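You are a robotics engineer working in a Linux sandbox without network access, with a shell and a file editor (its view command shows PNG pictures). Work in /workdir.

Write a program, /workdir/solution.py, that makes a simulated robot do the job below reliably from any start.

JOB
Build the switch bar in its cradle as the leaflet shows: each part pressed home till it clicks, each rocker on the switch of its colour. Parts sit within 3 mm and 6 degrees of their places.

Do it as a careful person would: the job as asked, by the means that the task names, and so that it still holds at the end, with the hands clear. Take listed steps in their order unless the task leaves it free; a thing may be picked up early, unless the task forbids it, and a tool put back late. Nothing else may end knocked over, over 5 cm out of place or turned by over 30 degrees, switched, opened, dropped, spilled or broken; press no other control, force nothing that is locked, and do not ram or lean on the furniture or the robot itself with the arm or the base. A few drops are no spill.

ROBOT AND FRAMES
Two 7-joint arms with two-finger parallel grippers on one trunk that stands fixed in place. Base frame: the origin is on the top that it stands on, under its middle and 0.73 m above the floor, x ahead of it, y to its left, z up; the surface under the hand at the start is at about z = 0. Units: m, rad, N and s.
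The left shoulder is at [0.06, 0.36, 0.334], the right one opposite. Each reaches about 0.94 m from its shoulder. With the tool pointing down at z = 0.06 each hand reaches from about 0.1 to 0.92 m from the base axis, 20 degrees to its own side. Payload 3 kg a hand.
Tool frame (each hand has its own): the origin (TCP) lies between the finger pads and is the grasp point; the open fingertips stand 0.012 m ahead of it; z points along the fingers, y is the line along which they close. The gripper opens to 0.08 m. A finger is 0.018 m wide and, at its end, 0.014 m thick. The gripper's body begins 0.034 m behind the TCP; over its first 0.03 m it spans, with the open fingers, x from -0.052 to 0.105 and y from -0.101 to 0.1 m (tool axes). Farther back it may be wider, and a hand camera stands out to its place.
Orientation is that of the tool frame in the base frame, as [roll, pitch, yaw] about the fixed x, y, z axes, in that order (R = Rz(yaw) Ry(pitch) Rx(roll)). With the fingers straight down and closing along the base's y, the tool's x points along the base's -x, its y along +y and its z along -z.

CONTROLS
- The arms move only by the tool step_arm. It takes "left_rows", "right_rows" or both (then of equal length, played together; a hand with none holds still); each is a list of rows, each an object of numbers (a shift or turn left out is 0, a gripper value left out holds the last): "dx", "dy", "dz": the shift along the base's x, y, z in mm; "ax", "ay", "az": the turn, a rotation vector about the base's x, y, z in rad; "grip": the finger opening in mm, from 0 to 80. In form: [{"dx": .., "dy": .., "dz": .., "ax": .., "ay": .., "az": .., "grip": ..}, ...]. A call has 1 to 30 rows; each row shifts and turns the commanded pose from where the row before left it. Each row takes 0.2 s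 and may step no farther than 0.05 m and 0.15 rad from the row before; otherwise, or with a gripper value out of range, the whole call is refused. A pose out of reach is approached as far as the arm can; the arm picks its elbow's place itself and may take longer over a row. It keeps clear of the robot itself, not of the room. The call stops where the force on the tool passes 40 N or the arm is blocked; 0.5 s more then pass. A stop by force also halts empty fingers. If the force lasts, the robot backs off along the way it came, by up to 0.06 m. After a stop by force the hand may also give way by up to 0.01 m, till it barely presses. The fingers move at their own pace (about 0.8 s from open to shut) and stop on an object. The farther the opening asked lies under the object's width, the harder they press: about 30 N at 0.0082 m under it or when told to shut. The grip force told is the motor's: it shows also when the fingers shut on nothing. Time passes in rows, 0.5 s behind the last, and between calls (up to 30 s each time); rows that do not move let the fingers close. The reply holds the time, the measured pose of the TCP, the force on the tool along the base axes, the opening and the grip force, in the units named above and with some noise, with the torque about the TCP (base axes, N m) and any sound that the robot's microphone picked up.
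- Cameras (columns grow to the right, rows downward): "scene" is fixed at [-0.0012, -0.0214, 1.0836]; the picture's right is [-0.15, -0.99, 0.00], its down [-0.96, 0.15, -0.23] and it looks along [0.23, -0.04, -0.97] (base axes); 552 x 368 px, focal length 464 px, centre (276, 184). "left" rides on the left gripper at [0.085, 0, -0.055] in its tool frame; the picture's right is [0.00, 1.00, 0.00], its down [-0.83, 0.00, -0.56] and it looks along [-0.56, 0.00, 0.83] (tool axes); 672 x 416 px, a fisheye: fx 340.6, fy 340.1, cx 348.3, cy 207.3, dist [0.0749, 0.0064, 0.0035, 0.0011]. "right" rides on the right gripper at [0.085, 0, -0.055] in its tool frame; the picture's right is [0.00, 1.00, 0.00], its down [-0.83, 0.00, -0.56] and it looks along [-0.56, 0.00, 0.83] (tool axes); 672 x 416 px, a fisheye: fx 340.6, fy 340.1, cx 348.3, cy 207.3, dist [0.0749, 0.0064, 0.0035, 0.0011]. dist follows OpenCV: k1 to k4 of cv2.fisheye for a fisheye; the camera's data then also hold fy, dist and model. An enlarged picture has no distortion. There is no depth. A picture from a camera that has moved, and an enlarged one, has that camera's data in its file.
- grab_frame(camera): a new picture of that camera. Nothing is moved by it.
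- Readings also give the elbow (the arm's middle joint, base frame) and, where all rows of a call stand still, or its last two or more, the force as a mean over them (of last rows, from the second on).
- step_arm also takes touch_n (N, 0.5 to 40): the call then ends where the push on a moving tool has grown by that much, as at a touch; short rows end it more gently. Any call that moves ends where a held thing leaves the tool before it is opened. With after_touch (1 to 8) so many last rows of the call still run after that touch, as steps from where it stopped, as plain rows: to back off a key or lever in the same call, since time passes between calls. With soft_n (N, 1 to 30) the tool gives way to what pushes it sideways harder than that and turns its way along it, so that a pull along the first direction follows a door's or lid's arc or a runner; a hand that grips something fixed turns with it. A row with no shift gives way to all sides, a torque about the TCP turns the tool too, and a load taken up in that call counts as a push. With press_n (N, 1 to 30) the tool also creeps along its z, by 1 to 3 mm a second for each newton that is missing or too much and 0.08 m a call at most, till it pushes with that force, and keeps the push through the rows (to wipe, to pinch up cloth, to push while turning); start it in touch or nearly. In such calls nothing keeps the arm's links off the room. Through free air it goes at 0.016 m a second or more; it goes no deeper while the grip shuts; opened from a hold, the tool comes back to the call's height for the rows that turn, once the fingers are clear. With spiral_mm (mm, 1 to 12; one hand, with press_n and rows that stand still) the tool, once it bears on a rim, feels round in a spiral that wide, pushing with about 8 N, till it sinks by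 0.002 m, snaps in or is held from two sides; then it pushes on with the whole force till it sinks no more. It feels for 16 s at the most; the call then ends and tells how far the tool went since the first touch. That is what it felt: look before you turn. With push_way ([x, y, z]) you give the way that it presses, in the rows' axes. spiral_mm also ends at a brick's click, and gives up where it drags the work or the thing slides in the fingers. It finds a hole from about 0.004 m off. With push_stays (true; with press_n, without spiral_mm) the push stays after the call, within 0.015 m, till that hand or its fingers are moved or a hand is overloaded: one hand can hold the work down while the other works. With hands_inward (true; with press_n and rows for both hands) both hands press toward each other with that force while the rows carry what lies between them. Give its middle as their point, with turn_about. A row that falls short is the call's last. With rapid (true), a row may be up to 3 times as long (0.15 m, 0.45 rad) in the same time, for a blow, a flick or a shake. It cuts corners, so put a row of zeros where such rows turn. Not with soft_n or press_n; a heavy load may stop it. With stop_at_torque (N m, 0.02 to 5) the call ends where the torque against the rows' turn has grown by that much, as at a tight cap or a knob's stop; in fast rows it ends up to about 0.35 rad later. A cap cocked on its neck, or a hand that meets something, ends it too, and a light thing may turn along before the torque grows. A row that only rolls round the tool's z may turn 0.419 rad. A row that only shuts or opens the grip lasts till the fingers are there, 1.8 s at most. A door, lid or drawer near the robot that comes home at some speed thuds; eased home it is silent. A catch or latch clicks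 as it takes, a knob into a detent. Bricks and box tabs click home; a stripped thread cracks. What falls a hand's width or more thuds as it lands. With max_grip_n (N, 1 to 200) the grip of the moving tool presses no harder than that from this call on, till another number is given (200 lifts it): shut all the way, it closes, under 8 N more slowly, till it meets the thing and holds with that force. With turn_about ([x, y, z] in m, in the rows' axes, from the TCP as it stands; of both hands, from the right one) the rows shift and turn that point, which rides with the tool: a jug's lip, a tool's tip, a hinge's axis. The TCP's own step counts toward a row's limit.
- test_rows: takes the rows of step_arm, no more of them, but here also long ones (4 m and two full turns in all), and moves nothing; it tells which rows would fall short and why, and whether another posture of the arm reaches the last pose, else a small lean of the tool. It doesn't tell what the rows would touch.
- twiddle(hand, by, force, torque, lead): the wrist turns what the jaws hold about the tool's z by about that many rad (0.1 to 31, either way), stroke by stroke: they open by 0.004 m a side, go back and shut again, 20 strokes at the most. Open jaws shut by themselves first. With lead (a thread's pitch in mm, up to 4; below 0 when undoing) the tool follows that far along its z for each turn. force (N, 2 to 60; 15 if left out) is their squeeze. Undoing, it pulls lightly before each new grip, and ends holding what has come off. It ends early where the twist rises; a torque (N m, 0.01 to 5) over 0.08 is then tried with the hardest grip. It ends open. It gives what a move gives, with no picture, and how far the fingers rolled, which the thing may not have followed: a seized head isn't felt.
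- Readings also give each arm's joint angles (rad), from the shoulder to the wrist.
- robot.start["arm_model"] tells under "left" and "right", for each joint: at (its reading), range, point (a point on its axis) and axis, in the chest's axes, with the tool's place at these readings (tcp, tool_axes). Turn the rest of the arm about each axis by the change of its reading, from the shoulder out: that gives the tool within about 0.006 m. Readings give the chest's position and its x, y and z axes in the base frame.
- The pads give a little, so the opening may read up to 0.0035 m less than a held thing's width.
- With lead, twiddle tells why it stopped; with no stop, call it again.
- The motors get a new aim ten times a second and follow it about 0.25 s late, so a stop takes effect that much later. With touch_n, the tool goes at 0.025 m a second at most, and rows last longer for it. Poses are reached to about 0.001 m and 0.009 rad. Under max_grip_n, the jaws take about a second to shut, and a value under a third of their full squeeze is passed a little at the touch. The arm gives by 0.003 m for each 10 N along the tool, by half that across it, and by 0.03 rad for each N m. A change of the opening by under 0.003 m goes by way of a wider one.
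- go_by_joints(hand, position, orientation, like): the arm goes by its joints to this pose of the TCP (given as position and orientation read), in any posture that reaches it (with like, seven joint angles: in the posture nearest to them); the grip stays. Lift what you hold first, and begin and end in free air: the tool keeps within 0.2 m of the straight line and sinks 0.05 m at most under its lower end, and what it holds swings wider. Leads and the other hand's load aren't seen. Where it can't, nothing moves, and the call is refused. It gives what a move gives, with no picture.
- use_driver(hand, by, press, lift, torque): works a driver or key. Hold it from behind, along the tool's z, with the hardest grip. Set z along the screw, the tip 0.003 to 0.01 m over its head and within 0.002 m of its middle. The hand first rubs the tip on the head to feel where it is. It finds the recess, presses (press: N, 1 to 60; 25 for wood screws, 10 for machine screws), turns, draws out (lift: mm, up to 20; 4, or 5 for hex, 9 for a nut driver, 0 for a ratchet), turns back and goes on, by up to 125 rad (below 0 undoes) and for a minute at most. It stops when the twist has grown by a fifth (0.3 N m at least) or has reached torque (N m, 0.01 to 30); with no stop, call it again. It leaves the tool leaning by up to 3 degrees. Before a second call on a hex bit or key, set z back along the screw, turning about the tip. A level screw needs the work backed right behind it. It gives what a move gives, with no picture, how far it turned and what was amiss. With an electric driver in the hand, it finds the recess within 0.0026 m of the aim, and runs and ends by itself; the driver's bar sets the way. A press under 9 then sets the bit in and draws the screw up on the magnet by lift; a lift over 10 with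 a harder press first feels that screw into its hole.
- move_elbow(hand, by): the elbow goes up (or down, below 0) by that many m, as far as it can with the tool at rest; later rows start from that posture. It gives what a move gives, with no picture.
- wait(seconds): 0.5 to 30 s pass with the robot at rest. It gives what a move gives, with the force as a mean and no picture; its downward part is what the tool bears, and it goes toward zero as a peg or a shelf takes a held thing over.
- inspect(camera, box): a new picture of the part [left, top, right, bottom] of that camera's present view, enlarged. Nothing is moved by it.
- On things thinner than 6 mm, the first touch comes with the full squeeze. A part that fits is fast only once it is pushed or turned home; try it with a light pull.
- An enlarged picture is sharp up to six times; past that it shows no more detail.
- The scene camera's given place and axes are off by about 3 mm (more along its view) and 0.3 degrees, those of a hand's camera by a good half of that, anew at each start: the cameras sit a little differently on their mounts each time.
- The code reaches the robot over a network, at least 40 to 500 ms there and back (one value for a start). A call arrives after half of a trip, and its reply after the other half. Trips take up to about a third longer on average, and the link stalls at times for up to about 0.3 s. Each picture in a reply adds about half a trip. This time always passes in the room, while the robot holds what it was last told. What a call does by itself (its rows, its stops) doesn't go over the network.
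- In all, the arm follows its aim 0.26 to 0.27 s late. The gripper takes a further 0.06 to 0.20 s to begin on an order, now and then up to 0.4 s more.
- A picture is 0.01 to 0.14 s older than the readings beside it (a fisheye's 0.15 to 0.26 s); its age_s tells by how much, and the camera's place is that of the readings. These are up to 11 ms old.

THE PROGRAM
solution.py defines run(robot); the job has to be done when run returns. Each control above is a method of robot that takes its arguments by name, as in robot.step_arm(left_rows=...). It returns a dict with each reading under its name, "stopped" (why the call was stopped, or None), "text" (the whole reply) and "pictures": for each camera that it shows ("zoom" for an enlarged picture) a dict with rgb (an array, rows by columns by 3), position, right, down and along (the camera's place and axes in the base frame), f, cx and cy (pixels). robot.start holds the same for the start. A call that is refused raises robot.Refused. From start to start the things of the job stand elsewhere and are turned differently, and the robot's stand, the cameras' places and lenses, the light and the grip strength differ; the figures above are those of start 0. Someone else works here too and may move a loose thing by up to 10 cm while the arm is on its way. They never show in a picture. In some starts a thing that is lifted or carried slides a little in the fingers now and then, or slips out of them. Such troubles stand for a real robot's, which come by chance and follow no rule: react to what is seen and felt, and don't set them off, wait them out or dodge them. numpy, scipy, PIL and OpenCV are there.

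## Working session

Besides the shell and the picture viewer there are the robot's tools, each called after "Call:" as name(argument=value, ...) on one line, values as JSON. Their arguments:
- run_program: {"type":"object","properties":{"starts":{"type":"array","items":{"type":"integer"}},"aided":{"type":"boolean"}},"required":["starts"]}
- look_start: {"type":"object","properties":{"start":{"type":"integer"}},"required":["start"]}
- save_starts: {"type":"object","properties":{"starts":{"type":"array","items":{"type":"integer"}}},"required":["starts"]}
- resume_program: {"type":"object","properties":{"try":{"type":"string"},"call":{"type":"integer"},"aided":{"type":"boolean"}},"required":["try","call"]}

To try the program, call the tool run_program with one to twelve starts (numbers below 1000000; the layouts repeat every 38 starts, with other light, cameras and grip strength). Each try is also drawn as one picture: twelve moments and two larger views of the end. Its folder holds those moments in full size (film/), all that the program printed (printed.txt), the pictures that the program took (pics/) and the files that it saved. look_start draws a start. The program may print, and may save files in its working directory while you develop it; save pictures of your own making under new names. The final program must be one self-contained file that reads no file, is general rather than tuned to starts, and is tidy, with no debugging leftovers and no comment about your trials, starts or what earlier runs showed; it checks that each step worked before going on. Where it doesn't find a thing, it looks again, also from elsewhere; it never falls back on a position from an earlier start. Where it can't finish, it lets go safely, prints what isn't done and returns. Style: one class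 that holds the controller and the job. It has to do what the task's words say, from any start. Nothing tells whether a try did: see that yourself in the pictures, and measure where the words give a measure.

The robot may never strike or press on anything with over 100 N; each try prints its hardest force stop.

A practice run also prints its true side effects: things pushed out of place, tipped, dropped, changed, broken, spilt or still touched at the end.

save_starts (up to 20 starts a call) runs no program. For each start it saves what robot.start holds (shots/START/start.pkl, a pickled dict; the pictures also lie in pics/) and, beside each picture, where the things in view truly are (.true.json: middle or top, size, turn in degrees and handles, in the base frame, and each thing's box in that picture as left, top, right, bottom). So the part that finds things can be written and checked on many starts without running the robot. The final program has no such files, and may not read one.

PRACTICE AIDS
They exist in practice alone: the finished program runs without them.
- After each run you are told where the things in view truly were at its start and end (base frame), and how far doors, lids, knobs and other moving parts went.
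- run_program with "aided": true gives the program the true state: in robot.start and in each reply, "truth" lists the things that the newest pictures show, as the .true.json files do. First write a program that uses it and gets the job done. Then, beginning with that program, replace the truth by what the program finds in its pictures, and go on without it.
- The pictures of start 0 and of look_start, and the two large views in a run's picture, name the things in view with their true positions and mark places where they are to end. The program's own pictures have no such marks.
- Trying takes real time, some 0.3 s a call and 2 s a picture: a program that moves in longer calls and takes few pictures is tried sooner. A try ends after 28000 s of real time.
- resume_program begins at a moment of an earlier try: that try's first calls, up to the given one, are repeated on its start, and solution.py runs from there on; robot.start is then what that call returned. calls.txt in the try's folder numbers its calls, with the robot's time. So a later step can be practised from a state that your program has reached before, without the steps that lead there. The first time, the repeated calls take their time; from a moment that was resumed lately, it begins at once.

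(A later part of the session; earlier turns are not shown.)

Call:
run_program(starts=[11,28,29,30,31,32,34,37,23,14], aided=true)

```text
start 11: the program ran to its end; ended at 645 s after 374 calls; force stops 0; side effects: none; picture: runs/043_start11/film.png
truly, at the start (base frame, m): grey back box middle [0.322, 0.163, 0.013], turned -71.0 degrees; red terminal strip middle [0.131, -0.135, 0.008], turned 65.0 degrees; blue terminal strip middle [0.258, -0.372, 0.008], turned -76.0 degrees; black grid middle [0.44, 0.1, 0.015], turned -90.0 degrees; black pilot module middle [0.075, 0.13, 0.014], turned 134.0 degrees; red switch module middle [0.347, -0.11, 0.013], turned 111.0 degrees; blue switch module middle [0.223, 0.144, 0.013], turned -72.0 degrees; white outlet module middle [0.13, 0.095, 0.011], turned 21.0 degrees; white outlet module middle [0.332, -0.004, 0.011], turned 109.0 degrees; white face plate middle [0.44, -0.12, 0.015], turned -90.0 degrees; orange lens middle [0.461, -0.246, 0.007], turned 122.0 degrees; red rocker middle [0.181, -0.046, 0.006], turned -55.0 degrees; blue rocker middle [0.295, -0.183, 0.006], turned 44.0 degrees; cream dimmer knob middle [0.33, -0.058, 0.008], turned 54.0 degrees; switch bar leaflet middle [0.593, 0.014, 0.133], turned -91.0 degrees; test board leaflet middle [0.585, 0.57, 0.133], turned -90.0 degrees
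truly, at the end (base frame, m): grey back box middle [0.244, -0.01, 0.021], turned -90.0 degrees; black grid middle [0.244, -0.01, 0.034], turned -90.0 degrees; black pilot module middle [0.245, 0.05, 0.043], turned 90.0 degrees; red switch module middle [0.244, 0.026, 0.042], turned 90.0 degrees; blue switch module middle [0.245, 0.002, 0.042], turned -90.0 degrees; grey dimmer module middle [0.245, -0.022, 0.043], turned -90.0 degrees; white outlet module middle [0.245, -0.07, 0.04], turned -90.0 degrees; white outlet module middle [0.245, -0.046, 0.04], turned 90.0 degrees; white face plate middle [0.244, -0.01, 0.043], turned -90.0 degrees; orange lens middle [0.245, 0.05, 0.057], turned 46.0 degrees; red rocker middle [0.244, 0.026, 0.056], turned -90.0 degrees; blue rocker middle [0.245, 0.002, 0.056], turned 90.0 degrees; cream dimmer knob middle [0.245, -0.022, 0.058], turned 128.0 degrees; yellow bulb middle [0.385, 0.61, 0.041], turned -90.0 degrees; yellow fuse middle [0.37, 0.525, 0.014], turned -90.0 degrees; wooden lamp base middle [0.255, 0.57, 0.017], turned -90.0 degrees
The switch bar is built.
blue strip:reloc red rocker:reloc

start 28: the program ran to its end; ended at 886 s after 463 calls; force stops 0; side effects: none; picture: runs/043_start28/film.png
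truly, at the start (base frame, m): grey back box middle [0.394, -0.025, 0.013], turned 94.0 degrees; red terminal strip middle [0.249, -0.178, 0.008], turned 10.0 degrees; blue terminal strip middle [0.432, -0.416, 0.008], turned -43.0 degrees; black grid middle [0.481, 0.039, 0.015], turned -91.0 degrees; black pilot module middle [0.281, 0.134, 0.014], turned 69.0 degrees; red switch module middle [0.193, 0.204, 0.013], turned -135.0 degrees; blue switch module middle [0.378, 0.181, 0.013], turned 59.0 degrees; grey dimmer module middle [0.202, 0.02, 0.014], turned -73.0 degrees; white outlet module middle [0.488, 0.166, 0.011], turned -91.0 degrees; white outlet module middle [0.174, -0.07, 0.011], turned -71.0 degrees; white face plate middle [0.479, -0.181, 0.015], turned -91.0 degrees; orange lens middle [0.215, -0.13, 0.007], turned 73.0 degrees; red rocker middle [0.232, 0.077, 0.006], turned 86.0 degrees; test board leaflet middle [0.636, 0.52, 0.133], turned -90.0 degrees; switch bar leaflet middle [0.64, -0.053, 0.133], turned -91.0 degrees; clear fuse guard middle [0.48, 0.42, 0.011], turned -90.0 degrees
truly, at the end (base frame, m): grey back box middle [0.295, -0.059, 0.021], turned -90.0 degrees; black grid middle [0.295, -0.059, 0.034], turned -90.0 degrees; black pilot module middle [0.296, 0.001, 0.043], turned 90.0 degrees; red switch module middle [0.295, -0.023, 0.042], turned 89.0 degrees; blue switch module middle [0.295, -0.047, 0.042], turned 90.0 degrees; grey dimmer module middle [0.296, -0.071, 0.043], turned -90.0 degrees; white outlet module middle [0.296, -0.095, 0.04], turned -90.0 degrees; white outlet module middle [0.295, -0.119, 0.04], turned -90.0 degrees; white face plate middle [0.295, -0.059, 0.043], turned -90.0 degrees; orange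 lens middle [0.296, 0.0, 0.057], turned 121.0 degrees; red rocker middle [0.295, -0.023, 0.056], turned 89.0 degrees; blue rocker middle [0.295, -0.047, 0.056], turned 90.0 degrees; cream dimmer knob middle [0.296, -0.071, 0.058], turned -153.0 degrees; yellow bulb middle [0.435, 0.56, 0.041], turned -90.0 degrees; wooden lamp base middle [0.305, 0.52, 0.017], turned -90.0 degrees; nightlight middle [0.267, -0.68, 0.01], turned -93.0 degrees
The switch bar is built.
red strip:reach blue strip:reach blue strip:reach blue strip:joints red switch:reloc first outlet:reloc lens:badgrip blue rocker:reloc knob:miss knob:gone

start 29: the program ran to its end; ended at 868 s after 411 calls; force stops 0; side effects: none; picture: runs/043_start29/film.png
truly, at the start (base frame, m): grey back box middle [0.136, -0.117, 0.013], turned 95.0 degrees; red terminal strip middle [0.397, -0.214, 0.008], turned 37.0 degrees; blue terminal strip middle [0.518, -0.342, 0.008], turned -78.0 degrees; black grid middle [0.49, 0.031, 0.015], turned -89.0 degrees; black pilot module middle [0.203, 0.008, 0.014], turned -124.0 degrees; red switch module middle [0.377, 0.03, 0.013], turned 177.0 degrees; blue switch module middle [0.247, 0.136, 0.013], turned 105.0 degrees; grey dimmer module middle [0.327, 0.069, 0.014], turned 98.0 degrees; white outlet module middle [0.373, -0.071, 0.011], turned -136.0 degrees; white outlet module middle [0.231, -0.115, 0.011], turned -154.0 degrees; white face plate middle [0.496, -0.188, 0.015], turned -89.0 degrees; orange lens middle [0.456, -0.38, 0.007], turned -104.0 degrees; red rocker middle [0.384, -0.138, 0.006], turned 137.0 degrees; blue rocker middle [0.337, -0.275, 0.006], turned 108.0 degrees; cream dimmer knob middle [0.351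, -0.35, 0.008], turned 179.0 degrees; switch bar leaflet middle [0.647, -0.123, 0.133], turned -90.0 degrees
truly, at the end (base frame, m): grey back box middle [0.296, -0.11, 0.021], turned -90.0 degrees; red terminal strip middle [0.296, -0.07, 0.019], turned 90.0 degrees; blue terminal strip middle [0.296, -0.15, 0.019], turned -90.0 degrees; black grid middle [0.296, -0.11, 0.034], turned -90.0 degrees; black pilot module middle [0.296, -0.05, 0.043], turned 90.0 degrees; red switch module middle [0.296, -0.074, 0.042], turned 90.0 degrees; blue switch module middle [0.296, -0.098, 0.042], turned 90.0 degrees; grey dimmer module middle [0.296, -0.122, 0.043], turned 90.0 degrees; white outlet module middle [0.296, -0.146, 0.04], turned -90.0 degrees; white outlet module middle [0.296, -0.169, 0.04], turned -90.0 degrees; white face plate middle [0.296, -0.11, 0.043], turned -90.0 degrees; orange lens middle [0.296, -0.05, 0.057], turned -163.0 degrees; red rocker middle [0.296, -0.074, 0.056], turned -89.0 degrees; blue rocker middle [0.296, -0.098, 0.056], turned 90.0 degrees; cream dimmer knob middle [0.296, -0.122, 0.058], turned 164.0 degrees; yellow bulb middle [0.435, 0.51, 0.041], turned -90.0 degrees
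The switch bar is built.
red strip:slid2 blue strip:reloc grid:joints red switch:DROP(t6 d59 left75 z70) second outlet:spiral

start 30: the program ran to its end; ended at 793 s after 420 calls; force stops 0; side effects: none; picture: runs/043_start30/film.png
truly, at the start (base frame, m): grey back box middle [0.392, -0.104, 0.013], turned -94.0 degrees; red terminal strip middle [0.117, -0.181, 0.008], turned -115.0 degrees; blue terminal strip middle [0.433, -0.365, 0.008], turned -126.0 degrees; black grid middle [0.488, 0.021, 0.015], turned -91.0 degrees; black pilot module middle [0.207, -0.102, 0.014], turned -13.0 degrees; red switch module middle [0.297, 0.141, 0.013], turned -159.0 degrees; blue switch module middle [0.141, 0.008, 0.013], turned 79.0 degrees; grey dimmer module middle [0.169, 0.214, 0.014], turned 51.0 degrees; white outlet module middle [0.355, 0.07, 0.011], turned -90.0 degrees; white outlet module middle [0.206, -0.186, 0.011], turned -97.0 degrees; white face plate middle [0.486, -0.199, 0.015], turned -91.0 degrees; orange lens middle [0.385, -0.258, 0.007], turned -48.0 degrees; red rocker middle [0.295, -0.323, 0.006], turned 110.0 degrees; blue rocker middle [0.367, -0.407, 0.006], turned 151.0 degrees; cream dimmer knob middle [0.202, -0.296, 0.008], turned 87.0 degrees; switch bar leaflet middle [0.636, -0.11, 0.133], turned -90.0 degrees
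truly, at the end (base frame, m): grey back box middle [0.295, -0.11, 0.021], turned -90.0 degrees; blue terminal strip middle [0.295, -0.15, 0.019], turned -90.0 degrees; black grid middle [0.295, -0.11, 0.034], turned -90.0 degrees; black pilot module middle [0.295, -0.05, 0.043], turned -90.0 degrees; red switch module middle [0.295, -0.074, 0.042], turned -90.0 degrees; blue switch module middle [0.295, -0.098, 0.042], turned 90.0 degrees; grey dimmer module middle [0.295, -0.122, 0.043], turned -90.0 degrees; white outlet module middle [0.295, -0.17, 0.04], turned -90.0 degrees; white outlet module middle [0.295, -0.146, 0.04], turned -90.0 degrees; white face plate middle [0.295, -0.11, 0.043], turned -90.0 degrees; orange lens middle [0.295, -0.05, 0.057], turned 42.0 degrees; red rocker middle [0.295, -0.074, 0.056], turned 90.0 degrees; blue rocker middle [0.295, -0.098, 0.056], turned -90.0 degrees; cream dimmer knob middle [0.295, -0.122, 0.058], turned 146.0 degrees; yellow bulb middle [0.435, 0.51, 0.041], turned -90.0 degrees; bulb stand middle [0.435, 0.57, 0.01], turned -90.0 degrees
The switch bar is built.
dimmer:reloc dimmer:DROP(t5 d234 left69 z94)

start 31: the program ran to its end; ended at 752 s after 408 calls; force stops 0; side effects: none; picture: runs/043_start31/film.png
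truly, at the start (base frame, m): grey back box middle [0.4, -0.11, 0.013], turned -90.0 degrees; red terminal strip middle [0.263, -0.391, 0.008], turned 146.0 degrees; blue terminal strip middle [0.247, -0.28, 0.008], turned -118.0 degrees; black grid middle [0.49, 0.0, 0.015], turned -90.0 degrees; black pilot module middle [0.21, -0.109, 0.014], turned 114.0 degrees; red switch module middle [0.415, 0.066, 0.013], turned 115.0 degrees; blue switch module middle [0.191, 0.042, 0.013], turned -102.0 degrees; grey dimmer module middle [0.175, -0.032, 0.014], turned -127.0 degrees; white outlet module middle [0.343, 0.059, 0.011], turned -176.0 degrees; white outlet module middle [0.186, 0.213, 0.011], turned 81.0 degrees; white face plate middle [0.49, -0.22, 0.015], turned -90.0 degrees; orange lens middle [0.387, -0.305, 0.007], turned -170.0 degrees; red rocker middle [0.348, -0.304, 0.006], turned 170.0 degrees; blue rocker middle [0.383, -0.257, 0.006], turned -94.0 degrees; cream dimmer knob middle [0.25, 0.034, 0.008], turned 68.0 degrees; switch bar leaflet middle [0.644, -0.093, 0.133], turned -91.0 degrees
truly, at the end (base frame, m): grey back box middle [0.294, -0.109, 0.021], turned -90.0 degrees; black grid middle [0.294, -0.109, 0.034], turned -90.0 degrees; black pilot module middle [0.295, -0.049, 0.043], turned 90.0 degrees; red switch module middle [0.294, -0.073, 0.042], turned 90.0 degrees; blue switch module middle [0.295, -0.097, 0.042], turned -90.0 degrees; grey dimmer module middle [0.295, -0.121, 0.043], turned -90.0 degrees; white outlet module middle [0.295, -0.145, 0.04], turned -90.0 degrees; white outlet module middle [0.295, -0.17, 0.04], turned -90.0 degrees; white face plate middle [0.294, -0.109, 0.043], turned -90.0 degrees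; orange lens middle [0.295, -0.049, 0.057], turned -96.0 degrees; red rocker middle [0.294, -0.073, 0.056], turned -90.0 degrees; blue rocker middle [0.295, -0.097, 0.056], turned 90.0 degrees; cream dimmer knob middle [0.295, -0.121, 0.058], turned 38.0 degrees; yellow bulb middle [0.435, 0.51, 0.041], turned -90.0 degrees; bulb stand middle [0.435, 0.57, 0.01], turned -90.0 degrees; wooden lamp base middle [0.305, 0.47, 0.017], turned -90.0 degrees
The switch bar is built.
red strip:joints red strip:JOINTS? red strip:joints red strip:joints blue strip:reach blue strip:reach blue strip:joints blue switch:gone blue switch:joints second outlet:slid-0

start 32: the program ran to its end; ended at 710 s after 390 calls; force stops 0; side effects: none; picture: runs/043_start32/film.png
truly, at the start (base frame, m): grey back box middle [0.401, -0.052, 0.013], turned -88.0 degrees; blue terminal strip middle [0.23, -0.29, 0.008], turned -167.0 degrees; black grid middle [0.49, 0.1, 0.015], turned -90.0 degrees; red switch module middle [0.237, 0.231, 0.013], turned -16.0 degrees; blue switch module middle [0.502, 0.274, 0.013], turned 2.0 degrees; grey dimmer module middle [0.387, 0.099, 0.014], turned 58.0 degrees; white outlet module middle [0.328, 0.159, 0.011], turned 87.0 degrees; white outlet module middle [0.252, 0.122, 0.011], turned -90.0 degrees; white face plate middle [0.49, -0.12, 0.015], turned -90.0 degrees; red rocker middle [0.318, -0.234, 0.006], turned 61.0 degrees; blue rocker middle [0.396, -0.293, 0.006], turned 133.0 degrees; cream dimmer knob middle [0.34, -0.163, 0.008], turned -45.0 degrees; switch bar leaflet middle [0.636, -0.01, 0.133], turned -90.0 degrees; test board leaflet middle [0.636, 0.57, 0.133], turned -90.0 degrees; clear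 fuse guard middle [0.48, 0.47, 0.011], turned -90.0 degrees; black skirt ring middle [0.405, 0.365, 0.014], turned -90.0 degrees
truly, at the end (base frame, m): grey back box middle [0.295, -0.011, 0.021], turned -90.0 degrees; black grid middle [0.295, -0.011, 0.034], turned -90.0 degrees; black pilot module middle [0.295, 0.049, 0.043], turned -90.0 degrees; red switch module middle [0.295, 0.025, 0.042], turned -90.0 degrees; blue switch module middle [0.295, 0.001, 0.042], turned -90.0 degrees; grey dimmer module middle [0.295, -0.023, 0.043], turned 89.0 degrees; white outlet module middle [0.295, -0.047, 0.04], turned 90.0 degrees; white outlet module middle [0.294, -0.071, 0.04], turned -90.0 degrees; white face plate middle [0.295, -0.011, 0.043], turned -90.0 degrees; orange lens middle [0.295, 0.049, 0.057], turned 78.0 degrees; red rocker middle [0.295, 0.025, 0.056], turned 90.0 degrees; blue rocker middle [0.295, 0.001, 0.056], turned 90.0 degrees; cream dimmer knob middle [0.295, -0.023, 0.058], turned -16.0 degrees; yellow bulb middle [0.435, 0.61, 0.041], turned -90.0 degrees; wooden lamp base middle [0.305, 0.57, 0.017], turned -90.0 degrees; nightlight middle [0.267, -0.63, 0.01], turned -93.0 degrees
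The switch bar is built.
blue rocker:DROP(t3 d313 left603 z359)

start 34: the program ran to its end; ended at 601 s after 355 calls; force stops 0; side effects: none; picture: runs/043_start34/film.png
truly, at the start (base frame, m): grey back box middle [0.402, -0.015, 0.013], turned -91.0 degrees; red terminal strip middle [0.183, -0.118, 0.008], turned 96.0 degrees; blue terminal strip middle [0.375, -0.253, 0.008], turned -103.0 degrees; black grid middle [0.49, 0.1, 0.015], turned -90.0 degrees; black pilot module middle [0.277, 0.171, 0.014], turned 91.0 degrees; red switch module middle [0.112, 0.094, 0.013], turned 81.0 degrees; blue switch module middle [0.358, 0.175, 0.013], turned -55.0 degrees; grey dimmer module middle [0.211, 0.056, 0.014], turned -138.0 degrees; white outlet module middle [0.389, 0.225, 0.011], turned -85.0 degrees; white outlet module middle [0.342, -0.186, 0.011], turned -131.0 degrees; white face plate middle [0.49, -0.12, 0.015], turned -90.0 degrees; orange lens middle [0.407, -0.32, 0.007], turned 25.0 degrees; red rocker middle [0.172, -0.218, 0.006], turned -82.0 degrees; blue rocker middle [0.177, -0.011, 0.006], turned 18.0 degrees; cream dimmer knob middle [0.265, -0.271, 0.008], turned -64.0 degrees; switch bar leaflet middle [0.636, -0.021, 0.133], turned -90.0 degrees
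truly, at the end (base frame, m): grey back box middle [0.295, -0.01, 0.021], turned -90.0 degrees; blue terminal strip middle [0.295, -0.05, 0.019], turned -90.0 degrees; black grid middle [0.295, -0.01, 0.034], turned -90.0 degrees; black pilot module middle [0.296, 0.05, 0.043], turned 90.0 degrees; red switch module middle [0.295, 0.026, 0.042], turned 90.0 degrees; blue switch module middle [0.295, 0.002, 0.042], turned -90.0 degrees; grey dimmer module middle [0.295, -0.022, 0.043], turned -90.0 degrees; white outlet module middle [0.295, -0.046, 0.04], turned -90.0 degrees; white outlet module middle [0.295, -0.07, 0.04], turned -90.0 degrees; white face plate middle [0.295, -0.01, 0.043], turned -90.0 degrees; orange lens middle [0.296, 0.05, 0.057], turned 175.0 degrees; red rocker middle [0.295, 0.026, 0.056], turned -91.0 degrees; blue rocker middle [0.295, 0.002, 0.056], turned 90.0 degrees; cream dimmer knob middle [0.295, -0.022, 0.058], turned -4.0 degrees; yellow bulb middle [0.435, 0.61, 0.041], turned -90.0 degrees; wooden lamp base middle [0.305, 0.57, 0.017], turned -90.0 degrees
The switch bar is built.
blue rocker:joints

start 37: the program ran to its end; ended at 868 s after 434 calls; force stops 0; side effects: none; picture: runs/043_start37/film.png
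truly, at the start (base frame, m): grey back box middle [0.397, -0.02, 0.013], turned -96.0 degrees; red terminal strip middle [0.102, -0.076, 0.008], turned -65.0 degrees; blue terminal strip middle [0.286, 0.176, 0.008], turned 9.0 degrees; black grid middle [0.49, 0.065, 0.015], turned -92.0 degrees; black pilot module middle [0.194, 0.011, 0.014], turned 122.0 degrees; red switch module middle [0.179, 0.204, 0.013], turned 120.0 degrees; blue switch module middle [0.233, -0.086, 0.013], turned -93.0 degrees; grey dimmer module middle [0.117, 0.178, 0.014], turned 119.0 degrees; white outlet module middle [0.143, 0.113, 0.011], turned -107.0 degrees; white outlet module middle [0.457, 0.223, 0.011], turned -117.0 degrees; white face plate middle [0.484, -0.155, 0.015], turned -92.0 degrees; orange lens middle [0.103, -0.172, 0.007], turned 80.0 degrees; red rocker middle [0.361, -0.14, 0.006], turned 76.0 degrees; blue rocker middle [0.141, 0.024, 0.006], turned 142.0 degrees; cream dimmer knob middle [0.148, -0.222, 0.008], turned -74.0 degrees; brass lamp shell middle [0.405, 0.295, 0.013], turned -90.0 degrees
truly, at the end (base frame, m): grey back box middle [0.294, -0.011, 0.021], turned -90.0 degrees; blue terminal strip middle [0.294, -0.051, 0.019], turned -90.0 degrees; black grid middle [0.294, -0.011, 0.034], turned -90.0 degrees; black pilot module middle [0.295, 0.049, 0.043], turned -90.0 degrees; red switch module middle [0.295, 0.025, 0.042], turned 90.0 degrees; blue switch module middle [0.295, 0.001, 0.042], turned 90.0 degrees; grey dimmer module middle [0.295, -0.023, 0.043], turned 89.0 degrees; white outlet module middle [0.295, -0.047, 0.04], turned 90.0 degrees; white outlet module middle [0.295, -0.071, 0.04], turned -90.0 degrees; white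 face plate middle [0.294, -0.011, 0.043], turned -90.0 degrees; orange lens middle [0.295, 0.049, 0.057], turned 109.0 degrees; red rocker middle [0.295, 0.025, 0.056], turned 90.0 degrees; blue rocker middle [0.295, 0.002, 0.056], turned -90.0 degrees; cream dimmer knob middle [0.295, -0.023, 0.058], turned -44.0 degrees; yellow bulb middle [0.435, 0.61, 0.041], turned -90.0 degrees; wooden lamp base middle [0.305, 0.57, 0.017], turned -90.0 degrees
The switch bar is built.
red strip:blocked red strip:reach red strip:miss red switch:joints blue switch:reloc blue rocker:gone blue rocker:joints blue rocker:joints blue rocker:joints blue rocker:reloc

start 23: the program ran to its end; ended at 648 s after 364 calls; force stops 0; side effects: none; picture: runs/043_start23/film.png
truly, at the start (base frame, m): grey back box middle [0.413, -0.016, 0.013], turned -90.0 degrees; red terminal strip middle [0.176, -0.05, 0.008], turned 81.0 degrees; blue terminal strip middle [0.243, -0.303, 0.008], turned 169.0 degrees; black grid middle [0.49, 0.1, 0.015], turned -90.0 degrees; black pilot module middle [0.466, 0.27, 0.014], turned 24.0 degrees; blue switch module middle [0.168, 0.048, 0.013], turned -12.0 degrees; grey dimmer module middle [0.415, 0.151, 0.014], turned 19.0 degrees; white outlet module middle [0.356, 0.23, 0.011], turned 85.0 degrees; white outlet module middle [0.315, -0.17, 0.011], turned 133.0 degrees; white face plate middle [0.49, -0.12, 0.015], turned -90.0 degrees; orange lens middle [0.388, -0.198, 0.007], turned 39.0 degrees; red rocker middle [0.231, -0.115, 0.006], turned 93.0 degrees; blue rocker middle [0.153, -0.163, 0.006], turned 171.0 degrees; cream dimmer knob middle [0.524, -0.249, 0.008], turned -96.0 degrees; switch bar leaflet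 middle [0.636, -0.01, 0.133], turned -90.0 degrees; brass lamp shell middle [0.405, 0.295, 0.013], turned -90.0 degrees
truly, at the end (base frame, m): grey back box middle [0.294, -0.009, 0.021], turned -90.0 degrees; black grid middle [0.294, -0.009, 0.034], turned -90.0 degrees; black pilot module middle [0.294, 0.05, 0.043], turned -89.0 degrees; red switch module middle [0.295, 0.026, 0.042], turned 90.0 degrees; blue switch module middle [0.295, 0.003, 0.042], turned -90.0 degrees; grey dimmer module middle [0.295, -0.021, 0.043], turned -90.0 degrees; white outlet module middle [0.295, -0.045, 0.04], turned 90.0 degrees; white outlet module middle [0.295, -0.069, 0.04], turned 90.0 degrees; white face plate middle [0.294, -0.009, 0.043], turned -90.0 degrees; orange lens middle [0.294, 0.05, 0.057], turned -6.0 degrees; red rocker middle [0.295, 0.026, 0.056], turned -89.0 degrees; blue rocker middle [0.295, 0.003, 0.056], turned 90.0 degrees; cream dimmer knob middle [0.295, -0.022, 0.058], turned 159.0 degrees; yellow bulb middle [0.435, 0.61, 0.041], turned -90.0 degrees; wooden lamp base middle [0.305, 0.57, 0.017], turned -90.0 degrees; nightlight middle [0.267, -0.63, 0.01], turned -93.0 degrees
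The switch bar is built.
blue strip:reach red rocker:reloc knob:reach

start 14: the program ran to its end; ended at 762 s after 366 calls; force stops 0; side effects: none; picture: runs/043_start14/film.png
truly, at the start (base frame, m): grey back box middle [0.398, -0.108, 0.013], turned -82.0 degrees; red terminal strip middle [0.413, -0.309, 0.008], turned -147.0 degrees; blue terminal strip middle [0.471, -0.452, 0.008], turned -165.0 degrees; black grid middle [0.49, 0.0, 0.015], turned -90.0 degrees; black pilot module middle [0.435, 0.113, 0.014], turned 2.0 degrees; red switch module middle [0.208, -0.122, 0.013], turned -48.0 degrees; blue switch module middle [0.236, 0.103, 0.013], turned 116.0 degrees; grey dimmer module middle [0.204, -0.051, 0.014], turned -161.0 degrees; white outlet module middle [0.315, 0.065, 0.011], turned -31.0 degrees; white outlet module middle [0.396, 0.028, 0.011], turned -55.0 degrees; white face plate middle [0.49, -0.22, 0.015], turned -90.0 degrees; orange lens middle [0.355, -0.246, 0.007], turned -34.0 degrees; red rocker middle [0.131, -0.104, 0.006], turned -169.0 degrees; blue rocker middle [0.19, -0.37, 0.006], turned 17.0 degrees; cream dimmer knob middle [0.282, -0.266, 0.008], turned -98.0 degrees; switch bar leaflet middle [0.635, -0.101, 0.133], turned -90.0 degrees
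truly, at the end (base frame, m): grey back box middle [0.295, -0.11, 0.021], turned -90.0 degrees; black grid middle [0.295, -0.11, 0.034], turned -90.0 degrees; black pilot module middle [0.296, -0.051, 0.043], turned -90.0 degrees; red switch module middle [0.296, -0.074, 0.042], turned -90.0 degrees; blue switch module middle [0.296, -0.098, 0.042], turned -90.0 degrees; grey dimmer module middle [0.296, -0.123, 0.043], turned -90.0 degrees; white outlet module middle [0.296, -0.147, 0.04], turned -90.0 degrees; white outlet module middle [0.296, -0.171, 0.04], turned -90.0 degrees; white face plate middle [0.295, -0.11, 0.043], turned -90.0 degrees; orange lens middle [0.296, -0.051, 0.057], turned -49.0 degrees; red rocker middle [0.296, -0.074, 0.056], turned -90.0 degrees; blue rocker middle [0.296, -0.098, 0.056], turned 90.0 degrees; cream dimmer knob middle [0.296, -0.123, 0.058], turned -54.0 degrees; yellow bulb middle [0.435, 0.51, 0.041], turned -90.0 degrees; bulb stand middle [0.435, 0.57, 0.01], turned -90.0 degrees; wooden lamp base middle [0.305, 0.47, 0.017], turned -90.0 degrees
The switch bar is built.
grid:joints blue rocker:reloc
```

```bash
cd /workdir; lg(){ grep -v "^   test\|^    open\|press_n': 13\|touch_n': 5" runs/$1/log.txt | sed -n "/== $2/,/== $3/p" | cut -c1-230; echo; }; lg 043_start32 "blue rocker" knob; lg 043_start37 "red strip" "blue strip"; lg 043_start29 "second outlet" "face"; lg 043_start31 "red strip" "grid"; cat runs/043*/log.txt | grep "^    open" | python -c "
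import sys,re,numpy as np
a=np.array([[float(x) for x in re.findall(r'-?\d+\.?\d*',l)] for l in sys.stdin]); print(len(a),a.mean(0).round(2),a.std(0).round(2),a.min(0),a.max(0))"
```

```text
== blue rocker t 561.6
 plan t=561.6 left seats=True cost 0 strain 0 pitch 0 roll 0 w28 open 40 at [ 396.8 -292.9    0. ] tests 0 cpu 0
 hover v67 True [ 0.7  0.5  0.   0.   0.  -0.1]
 take True w 27.3 [-0.3 -0.5  0.3 -0.1  0.2  0.1]
 grip v68 [ 1.  -0.  -0.3  0.1 -0.2 -0. ] bias [ 0.2  0.  -0.2  0.   0.4 -0. ] agree 0.83
   ! 576.8 ['stopped in row 1 (left hand): the held thing left the tool; the commanded pose is now the measured one']
  ## EVENT DROP(t3 d313 left603 z359)
   elbow 608 -> 638 (640) 2s [-0.443, -0.627, -0.25, 2.576, -0.157, 1.182, 0.115]
 examine v74 [ 396.2 -292.4    5.5] 0.87 [ 396.5 -292.4    5.5] tilt 0
 find v74 True [ 396.4 -292.4   37.5] [ 396.5 -292.4    0.     0.     0.   132.8]
   truth {'name': 'blue rocker', 'centre': [0.396, -0.292, 0.006], 'size': [0.019, 0.028, 0.011], 'yaw': 133.0, 'tilt': 0, 'foot_top_z': [0.0, 0.011]}
 plan t=630.8 left seats=True cost 0 strain 0 pitch 0 roll 0 w28 open 40 at [ 396.5 -292.4    0. ] tests 0 cpu 0
 hover v75 True [ 0.5 -0.   0.   0.   0.   0.1]
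 take True w 27.2 [ 0.4  0.1  0.5  0.1 -0.2 -0.1]
 grip v76 [-0.2 -0.  -0.5 -0.1  0.2  0. ] bias [ 0.3 -0.  -0.3 -0.   0.6  0. ] agree 0.96
 slid v77 [-0.1 -0.  -0.1 -0.   0.1  0. ] w 27.2
   ! 663.8 ['heard: snap']
    {'touch_n': 7} 20 False [-0.4 -0.3  0.6 -0.  -0.4 -0.2] F [-0.4, -0.1, 0.6] click
 home True
 bar v78 [0.56, -0.01, -0.05] 0.79
== knob t 672.0

== red strip t 138.6
 plan t=138.6 right seats=True cost 1 strain 1 pitch 0 roll 0 w9 open 21 at [102.3 -76.3   0. ] tests 0 cpu 0
 hover v19 True [ 0.6  0.2  0.   0.   0.  -0.1]
   ! 150.3 ["stopped in row 9 (right hand): the arm was blocked (arm near the robot's body); the commanded pose is now the measured one"]
  ## EVENT blocked
   ! 152.3 ['right hand out of reach, approached as far as the arm can: row 6 (row 6: joint 4 at its end (1 is at the shoulder); short by 0.005 m and 0.0 rad)']
  ## EVENT reach
 take False w 20.7 [  0.7  -0.4 -44.3  -0.   -0.2   0.1]
  ## EVENT miss
   elbow 590 -> 629 (640) 2s [1.911, 0.675, -2.705, 2.56, 0.284, 1.225, -0.284]
 plan t=163.2 left seats=True cost 10 strain 1 pitch 0 roll 0 w9 open 21 at [101.8 -75.9   0. ] tests 2 cpu 0
 hover v20 True [-0.1 -0.5  0.   0.   0.   0. ]
 take True w 8.4 [ 0.3 -1.4  0.3 -0.2 -0.1  0.2]
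 grip v21 [ 0.5  0.  -0.3  0.2  0.1  0.2] bias [ 0.3  0.  -0.3  0.1  0.4  0.1] agree 0.91
 slid v22 [-0.1  0.  -0.1 -0.1 -0.1 -0.1] w 8.4
   ! 204.9 ['heard: snap']
    {'touch_n': 10} 20 False [-0.1  0.8  0.4 -0.1 -0.1 -0. ] F [-0.6, -0.4, 0.6] click
 home True
 bar v23 [0.7, 0.06, -0.12] 0.92
== blue strip t 213.6

== second outlet t 595.8
 plan t=595.8 left seats=True cost 0 strain 0 pitch 8 roll 0 w36 open 48 at [ 230.5 -115.3    0. ] tests 0 cpu 0
 hover v59 True [0.3 0.7 0.  0.  0.  0.2]
 take True w 35.3 [-0.   0.7  0.4 -0.1  0.5 -0. ]
 grip v60 [ 0.4 -0.1 -0.4  0.1 -0.5 -0.1] bias [ 0.   0.  -0.   0.2  0.2 -0. ] agree 0.92
 slid v61 [-0.1 -0.  -0.3  0.   1.7  0. ] w 35.3
    {'touch_n': 16} 20 False [ 0.1 -0.2  7.  -0.2 -0.5 -0.1] F [0.8, 4.2, 0.3] 
 slid v62 [ 0.1  0.  -0.1 -0.   0.5  0. ] w 35.3
    {'touch_n': 16} 20 False [ 0.5 -0.6  3.2  0.2  0.2  0.1] F [-0.1, 0.3, -1.4] 
   ! 633.2 ['the left tool went since the first touch: [-0.0004, -0.0001, -0.001]', 'heard: snap', 'stopped in row 3 (left hand): it sank and bears again, or is held from two sides; the commanded pose is now the measured one']
    {'press_n': 16, 'spiral_mm': 3} 3 False [ 0.3 -0.5  0.8 -0.1 -0.5 -0.2] F [0.1, 1.0, 2.0] click
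  ## EVENT spiral
 home True
 bar v63 [0.33, 0.76, 0.33] 0.82
== face plate t 642.5

== red strip t 129.8
 plan t=135.9 left seats=True cost 5 strain 3 pitch 8 roll 0 w9 open 21 at [ 263.1 -391.6    0. ] tests 1 cpu 0
  ## EVENT joints
   q [0.81, -0.459, -0.009, 2.517, -0.007, 1.086, -2.414]
  ## EVENT JOINTS?
   q [0.81, -0.459, -0.009, 2.517, -0.007, 1.086, -2.414]
 plan t=152.3 right seats=True cost 19 strain 9 pitch -8 roll 0 w9 open 21 at [ 263.1 -391.6    0. ] tests 1 cpu 1
  ## EVENT joints
   q [-0.127, -0.461, -0.024, 2.52, -0.01, 1.08, -2.698]
  ## EVENT joints
   q [0.991, 0.227, -1.354, 2.744, -2.642, -0.545, -0.236]
 hover v19 True [0.1 0.2 0.  0.  0.  0. ]
 take True w 8.3 [-0.1 -1.1  0.   0.1 -0.1 -0.1]
 grip v20 [ 0.4 -0.1 -0.1 -0.1  0.1 -0.2] bias [ 0.3  0.  -0.2 -0.1  0.  -0.1] agree 0.96
 slid v21 [ 0.  -0.   0.1 -0.1  0.3  0.2] w 8.3
   ! 182.7 ['heard: snap']
    {'touch_n': 10} 20 False [-1.2 -0.1  2.5 -0.   0.2 -0. ] F [0.6, -3.1, -0.9] click
 home True
 bar v22 [-0.44, 0.72, 0.03] 0.94
== blue strip t 190.6
   ! 192.2 ['right hand out of reach, approached as far as the arm can: row 1']
  ## EVENT reach
   elbow 601 -> 602 (624) 2s [1.463, 0.394, -0.826, 2.407, -2.267, -0.527, 1.482]
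   ! 193.2 ['right hand out of reach, approached as far as the arm can: row 1']
  ## EVENT reach
   elbow 602 -> 602 (624) 1s [1.463, 0.396, -0.826, 2.407, -2.265, -0.527, 1.48]
  ## EVENT joints
   q [-0.703, -0.457, -0.023, 2.515, -0.01, 1.084, -0.019]
 plan t=202.2 left seats=True cost 2 strain 0 pitch 0 roll 0 w9 open 21 at [ 246.8 -280.5    0. ] tests 4 cpu 0
 hover v23 True [ 0.   0.8  0.   0.   0.  -0.1]
 take True w 8.0 [-0.4  0.2  0.7 -0.2 -0.2  0.4]
 grip v24 [ 0.2 -0.1 -0.7  0.2  0.2  0.2] bias [ 0.9  0.  -0.8 -0.  -0.1  0. ] agree 0.81
 slid v25 [-0.2  0.   0.1 -0.  -0.1 -0. ] w 8.0
   ! 231.3 ['heard: snap']
    {'touch_n': 10} 20 False [-1.2  0.2 -0.1  0.2  0.1  0. ] F [-0.9, -0.6, 1.2] click
 home True
 bar v26 [-0.1, 0.36, -0.17] 0.92
== grid t 239.5

150 [-6.500e-01 -6.000e-02 -8.400e-01 -6.000e-02 -3.000e-02  6.200e-01
  3.893e+01] [ 0.54  1.04  0.73  0.61  0.58  1.36 16.51] [-2.3 -2.3 -3.  -1.7 -1.4 -1.2  7.4] [ 0.7  2.3  1.4  1.7  2.2  6.1 68.5]
```

```bash
cd /workdir; sed -n '/def examine/,/def look_closely/p' src/h_job.py; cat src/a_head.py | sed -n 15,70p; cat src/b_shapes.py src/d_fit.py
```

```text
    def examine(self, thing, point):
        """Looks at a point from four sides. Gives how surely the thing lies there, and its pose."""
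        headroom, reach, views = self.headroom(), np.linalg.norm(thing.size) / 2 + 12, []
        tours = {hand: vantage_points(hand, point, headroom) for hand in FEET}
        hand = min(FEET, key=lambda side: tours[side][0])
        for tool in tours[hand][1] if self.call_on(hand) else ():
            if self.travel(hand, tool, grip=80):
                views.append(self.close_view(self.look(hand, point + solid(reach, reach, 15).hulls[0]), thing))
        if len(views) < 2:
            return 0.0, None
        near = [(body, pose) for body, pose in self.known() if np.linalg.norm(pose[:2, 3] - point[:2]) < 240]
        score, pose = locate(views, thing, point, near)
        for floor in (0, REST_HEIGHT) if thing.long else (0,):
            if apart(thing, pose, levelled(thing, pose, floor)) < 3:
                pose = levelled(thing, pose, floor)
        return score, pose

    def find(self, thing, near):
        """Looks for the thing near a place, then farther and farther off, and then takes fainter likenesses too."""
        def doubted(match):
            return match[0] * (0.4 if heights_under(self.clutter, apply(match[1], thing.middle)) > 5 else 1)

        thing.pose, tried, matches = None, [], []
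        spots = [(hand, spot) for places in (OVERVIEWS, OTHER_OVERVIEWS) for hand in places for spot in places[hand]]
        for count, (hand, spot) in enumerate(sorted(spots, key=lambda pair: np.linalg.norm(pair[1] - near[:2])), 1):
            view = without(self.overview({hand: [spot]})[0], thing, self.things())
            suspects = [match for match in sightings([view], thing, resting_lies(thing), 8) if doubted(match) > 0.02
                        and all(np.linalg.norm(apply(match[1], thing.middle) - point) > 20 for point in tried)]
            if suspects and doubted(max(suspects, key=doubted)) > 0.15 / count:
                tried.append(apply(max(suspects, key=doubted)[1], thing.middle))
                matches += [match for match in [self.examine(thing, tried[-1])] if match[0]]
            if matches and doubted(max(matches, key=doubted)) > 0.35 / count:
                thing.likeness, thing.pose = max(matches, key=doubted)
                if heights_under(self.clutter, apply(thing.pose, thing.middle)) > 5:
                    self.clutter[grown(height_map([(thing.body, thing.pose)]), 10) > 0] = 0
                return True
        return False

    def look_closely(self, hand, thing):
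X, Y, Z = np.eye(3)
DEG = np.pi / 180


# ---------------------------------------------------------------- poses

def frame(x=0.0, y=0.0, z=0.0, yaw=0.0):
    c, s = np.cos(yaw), np.sin(yaw)
    return np.array([[c, -s, 0, x], [s, c, 0, y], [0, 0, 1, z], [0, 0, 0, 1.0]])


def turn(vector, about=(0, 0, 0)):
    pose = np.eye(4)
    pose[:3, :3] = Rotation.from_rotvec(vector).as_matrix()
    pose[:3, 3] = about - pose[:3, :3] @ about
    return pose


def inverse(pose):
    return np.linalg.inv(pose)


def apply(pose, points):
    return np.asarray(points) @ pose[:3, :3].T + pose[:3, 3]


def rotation_between(a, b):
    return Rotation.from_matrix(b[:3, :3] @ a[:3, :3].T).as_rotvec()


def heading(pose):
    return np.arctan2(pose[1, 0], pose[0, 0])


def wrap(angle, period=2 * np.pi):
    return (angle + period / 2) % period - period / 2


def unit(vectors):
    return vectors / np.maximum(np.linalg.norm(vectors, axis=-1, keepdims=True), 1e-9)


def ramp(value, zero, one):
    return np.clip((value - zero) / (one - zero), 0, 1)


# ---------------------------------------------------------------- shapes
# A shape has convex hulls, boxes that hide what lies behind them, and points along its edges. An edge point is a
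# row of: the centre of its rounding, its direction, the normals of its two faces, and the rounding's radius.

def shape(edges=(), boxes=(), hulls=()):
    return Record(edges=np.reshape(edges, (-1, 13)), boxes=np.reshape(boxes, (-1, 2, 3)), hulls=list(hulls))


def join(*shapes):
    return shape(np.vstack([s.edges for s in shapes]), np.vstack([s.boxes for s in shapes]),
                 [hull for s in shapes for hull in s.hulls])


def moved(body, pose):
    """The shape at a pose that is turned by whole right angles."""
    edges = body.edges.copy()
    edges[:, :12] = (edges[:, :12].reshape(-1, 4, 3) @ pose[:3, :3].T).reshape(-1, 12)
    edges[:, :3] += pose[:3, 3]
    return shape(edges, np.sort(apply(pose, body.boxes), axis=1), [apply(pose, hull) for hull in body.hulls])


def line(start, end, normal, other, rounding):
    start, end = np.asarray(start, float), np.asarray(end, float)
    length = np.linalg.norm(end - start)
    count = int(1.7 * np.sqrt(length))
    steps = np.linspace(1.2, length - 1.2, count) / length if length > 3.3 else []
    core = start - rounding * (normal + other)
    return [[*(core + t * (end - start)), *unit(end - start), *normal, *other, rounding] for t in steps]


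def solid(x, y, z):
    """A box without edges to look for; each side is a range, or half a size about zero."""
    ranges = np.array([sorted(r) if np.ndim(r) else (-r, r) for r in (x, y, z)], float)
    return shape(boxes=ranges.T, hulls=[np.array(list(itertools.product(*ranges)))])


def frame_edges(x, y, z, rounding=0.6, keep=lambda normal, other: True):
    box, edges = solid(x, y, z).boxes[0], []
    for along, i, j in itertools.product(range(3), (0, 1), (0, 1)):
        a, b = (along + 1) % 3, (along + 2) % 3
        ends = box.copy()
        ends[:, a], ends[:, b] = box[i, a], box[j, b]
        normal, other = np.eye(3)[a] * (2 * i - 1), np.eye(3)[b] * (2 * j - 1)
        if keep(normal, other):
            edges += line(*ends, normal, other, rounding)
    return shape(edges)


def block(x, y, z, rounding=0.6):
    return join(solid(x, y, z), frame_edges(x, y, z, rounding))


def outline(x, y, z):
    """A rectangle drawn on a face that looks up."""
    corners = solid(x, y, (z, z)).hulls[0][[0, 2, 6, 4, 0]]
    return shape([point for a, b in zip(corners, corners[1:]) for point in line(a, b, Z, Z, 0)])


def circle(count):
    angles = np.arange(count) * 2 * np.pi / count
    return np.c_[np.cos(angles), np.sin(angles), 0 * angles]


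def spot(x, y, z, radius):
    return shape([[*(radius * r + (x, y, z)), *np.cross(Z, r), *Z, *Z, 0] for r in circle(14)])


def cylinder(radius, bottom, top, rounding=0.6):
    edges, rim = [], circle(int(4 * np.sqrt(radius)) * 2)
    for height, up, r in ((top, Z, rounding), (bottom, -Z, 0.4)):
        edges += [[*((radius - r) * n + height * Z - r * up), *np.cross(Z, n), *n, *up, r] for n in rim]
    for a, b in itertools.product((X, -X), (Y, -Y)):
        corner = radius * (a + b)
        edges += line(corner + bottom * Z, corner + (top - rounding) * Z, a, b, radius)
    rings = ((radius, bottom), (radius, top - rounding), (radius - 0.3 * rounding, top - 0.3 * rounding),
             (radius - rounding, top))
    core = solid(0.68 * radius, 0.68 * radius, (bottom, top - 0.4 * rounding))
    return shape(edges, core.boxes, [np.vstack([r * rim + z * Z for r, z in rings])])


def underside(*drawings):
    return moved(join(*drawings), turn(np.pi * X))


def walls(x, y, inner_x, inner_y, z):
    return join(*[solid((s * inner_x, s * x), y, z) for s in (-1, 1)],
                *[solid(x, (s * inner_y, s * y), z) for s in (-1, 1)])


# ---------------------------------------------------------------- fitting shapes to the edges in a picture

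def project(view, points):
    seen = (points - view.camera[:3, 3]) @ view.camera[:3, :3]
    return seen[..., :2] / np.maximum(seen[..., 2:], 1.0) * view.focal + view.centre


def on_level(view, pixels, height):
    pixels = np.asarray(pixels, float)
    rays = np.concatenate([(pixels - view.centre) / view.focal, np.ones(pixels.shape[:-1] + (1,))], -1)
    rays, eye = rays @ view.camera[:3, :3].T, view.camera[:3, 3]
    return eye + rays * (height - eye[2]) / np.minimum(rays[..., 2:], -1e-3)


def hidden(points, eye, boxes):
    """Which points have a box between them and the eye."""
    with np.errstate(divide="ignore", invalid="ignore"):
        way = (eye - points)[:, None]
        a, b = (boxes[:, 0] + 0.4 - points[:, None]) / way, (boxes[:, 1] - 0.4 - points[:, None]) / way
    enter, leave = np.minimum(a, b).max(-1), np.maximum(a, b).min(-1)
    return ((leave > np.maximum(enter, 0)) & (enter < 1)).any(-1)


def edge_points(view, body, pose, others=()):
    """The shape's edge points that the view shows, in the shape's frame, with their normals in the picture."""
    core, along, normal, other = (body.edges[:, i:i + 3] for i in (0, 3, 6, 9))
    rounding, eye = body.edges[:, 12], apply(inverse(pose), view.camera[:3, 3])
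    sight = unit(eye - core)
    first, second = (normal * sight).sum(1), (other * sight).sum(1)
    outer = (first > 0) != (second > 0)
    inner = (np.minimum(first, second) > 0.15) & (rounding < 2)
    side = unit(np.cross(along, sight))
    side *= np.sign((side * (normal + other)).sum(1, keepdims=True))
    points = core + rounding[:, None] * np.where(outer[:, None], side, unit(normal + other))
    keep = (outer | inner) & (np.abs((along * sight).sum(1)) < 0.96) & ~hidden(points, eye, body.boxes)
    for thing, place in [(view.gripper, view.tool), *others]:
        into = inverse(place)
        keep &= ~hidden(apply(into @ pose, points), apply(into, view.camera[:3, 3]), thing.boxes)
    pixels = project(view, apply(pose, points))
    keep &= ((pixels > 4) & (pixels < np.array(view.rgb.shape[1::-1]) - 5)).all(1)
    tangent = unit(project(view, apply(pose, points + 0.1 * along)) - pixels)
    depth = apply(inverse(view.camera) @ pose, points)[:, 2]
    return Record(points=points[keep], pixels=pixels[keep], across=tangent[keep, ::-1] * (1, -1),
                  scale=view.focal / depth[keep], weight=np.where(outer | (rounding == 0), 1, 0.5)[keep],
                  index=np.flatnonzero(keep))


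def edge_strength(view, found, reach, step):
    """How strong an edge lies at each offset (in steps, out to reach) across each edge point, from 0 to 1."""
    offsets = np.arange(-round(reach / step), round(reach / step) + 1) * step
    across = found.across * found.scale[:, None]
    profile = 0
    for aside in (-0.6, -0.3, 0, 0.3, 0.6):
        at = (found.pixels + aside * across[:, ::-1] * (1, -1))[:, None] + offsets[:, None] * across[:, None]
        profile += cv2.remap(view.log, at.astype(np.float32), None, cv2.INTER_LINEAR, borderMode=cv2.BORDER_REPLICATE)
    blur = max(1.0, 1.1 / (step * np.median(found.scale)))
    slope = ndimage.gaussian_filter1d(profile / 5, blur, axis=1, order=1, mode="nearest") * blur * 2.5
    grey = slope.mean(-1, keepdims=True)
    strength = np.sqrt(0.3 * grey[..., 0] ** 2 + 1.5 * ((slope - grey) ** 2).sum(-1))
    return offsets, strength / (strength + 0.07)


def search(view, body, pose, slides, reach, turns, others=()):
    """The best of the given turned poses, each slid by up to reach along two directions of the base frame."""
    step, best = max(0.3, reach / 14), (-1.0, pose)
    shifts = np.array(list(itertools.product(np.arange(-14, 15) * step, repeat=2)))
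    shifts = shifts[np.linalg.norm(shifts, axis=1) <= reach] @ np.array(slides)
    for turned in turns:
        found = edge_points(view, body, turned, others)
        if len(found.points) < 12:
            continue
        offsets, strength = edge_strength(view, found, reach + step, step / 2)
        strength = ndimage.maximum_filter1d(strength, 3, axis=1)
        world = apply(turned, found.points)
        motion = np.stack([((project(view, world + d) - found.pixels) * found.across).sum(1) for d in (X, Y, Z)], 1)
        index = np.rint(shifts @ motion.T / found.scale / (step / 2)).astype(int) + len(offsets) // 2
        score = strength[np.arange(len(world)), np.clip(index, 0, len(offsets) - 1)] @ found.weight
        score /= found.weight.sum()
        if score.max() > best[0]:
            best = score.max(), frame(*shifts[score.argmax()]) @ turned
    return best


def nearest_edges(view, body, pose, reach, others=()):
    """Pairs each edge point with the picture's most likely edge near it."""
    found = edge_points(view, body, pose, others)
    if not len(found.points):
        return None
    step = reach / 12
    offsets, strength = edge_strength(view, found, 2 * reach, step)
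    left, middle, right = strength[:, :-2], strength[:, 1:-1], strength[:, 2:]
    merit = middle * (middle >= left) * (middle >= right) * np.exp(-0.5 * (offsets[1:-1] / reach) ** 2)
    pick = np.arange(len(merit)), merit.argmax(1)
    bend = np.minimum(left[pick] - 2 * middle[pick] + right[pick], -1e-6)
    found.offset = offsets[1:-1][pick[1]] + step * np.clip((left[pick] - right[pick]) / (2 * bend), -0.5, 0.5)
    found.target = found.pixels + found.across * (found.offset * found.scale)[:, None]
    found.merit = merit[pick]
    return found


def misfit(view, pose, pairs):
    """How far each edge point lies from its edge in the picture."""
    return ((project(view, apply(pose, pairs.points)) - pairs.target) * pairs.across).sum(1) / pairs.scale


def refine(views, body, pose, freedom, others=(), reaches=(1.2, 0.8, 0.5, 0.4)):
    """Fits the pose to the edges in the views. Freedom tells how far it may shift along and turn about the base axes.

    Gives the pose and how well the edges agree with it, from 0 to 1.
    """
    spread, state = np.array(freedom, float), np.zeros(6)
    free, middle = np.flatnonzero(spread), apply(pose, body.edges[:, :3].mean(0))

    def place(values):
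        return frame(*values[:3]) @ turn(values[3:], middle) @ pose

    def errors(values):
        return np.concatenate([misfit(view, place(values), pairs) for view, pairs in paired])

    for reach in reaches:
        paired = [(view, nearest_edges(view, body, place(state), reach, others)) for view in views]
        paired = [(view, pairs) for view, pairs in paired if pairs]
        if not paired:
            return pose, 0.0
        weight = np.concatenate([pairs.weight for _, pairs in paired])
        merit = np.concatenate([pairs.merit for _, pairs in paired])
        error = errors(state)
        slope = np.stack([errors(state + np.eye(6)[i] * spread[i] / 100) - error for i in free], 1) * 100
        change = np.zeros(len(free))
        for _ in range(6):
            trust = weight * merit ** 2 / (1 + ((error + slope @ change) / (0.35 * reach)) ** 2) / 0.3 ** 2
            change = -np.linalg.solve(slope.T * trust @ slope + np.eye(len(free)),
                                      slope.T * trust @ error + state[free] / spread[free])
        state[free] += change * spread[free]
    agreement = (weight * ramp(merit, 0.1, 0.4) * np.exp(-0.5 * (errors(state) / 0.35) ** 2)).sum() / weight.sum()
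    return place(state), agreement


def from_camera(view, camera):
    return Record(**{**vars(view), "camera": camera})


def camera_correction(views, body, pose):
    """The shift and turn of the camera on its hand that make the views of a thing on the table agree.

    Also gives the thing's pose and the misfit that is left.
    """
    paired = []
    for view in views:
        _, seen = search(view, body, pose, (X, Y), 7, [pose @ frame(yaw=a * DEG) for a in (-1, 0, 1)])
        for _ in range(3):
            seen, _ = refine([view], body, seen, [3, 3, 3, 0.01, 0.01, 0.01])
        paired.append((view, nearest_edges(view, body, seen, 0.4)))
    paired = [(view, pairs) for view, pairs in paired if pairs]

    def unpack(values):
        return frame(*values[:3]) @ turn(values[3:6] / 400), pose @ frame(*values[6:8], 0, values[8] / 100)

    def errors(values):
        correction, place = unpack(values)
        return np.concatenate([misfit(from_camera(view, view.camera @ correction), place, pairs) * pairs.merit
                               * pairs.weight for view, pairs in paired] + [values * np.repeat([0.1, 0.5, 0], 3)])

    fit = least_squares(errors, least_squares(errors, np.zeros(9)).x, loss="cauchy", f_scale=0.1)
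    return *unpack(fit.x), np.median(np.abs(fit.fun))


HELD = [2, 0.3, 2, 0.02, 0.1, 0.01]


def in_hand(view):
    """The view in the tool's frame."""
    return Record(**{**vars(view), "camera": inverse(view.tool) @ view.camera, "tool": np.eye(4)})


def crosswise(body, grip):
    """The shape with only those edges that run from one finger toward the other."""
    return shape(body.edges[np.abs(body.edges[:, 3:6] @ grip[1, :3]) > 0.6], body.boxes, body.hulls)


def held_pose(view, body, grip):
    """A held thing's pose in the tool's frame: near the known one, unless the picture clearly shows another."""
    view = in_hand(view)
    near, kept = refine([view], body, grip, HELD)
    _, slid = search(view, body, grip, (X, Z), 7, [turn(Y * a * DEG) @ grip for a in range(-12, 13, 3)])
    slid, agreement = refine([view], body, slid, HELD)
    return slid if agreement > kept + 0.08 else near
```

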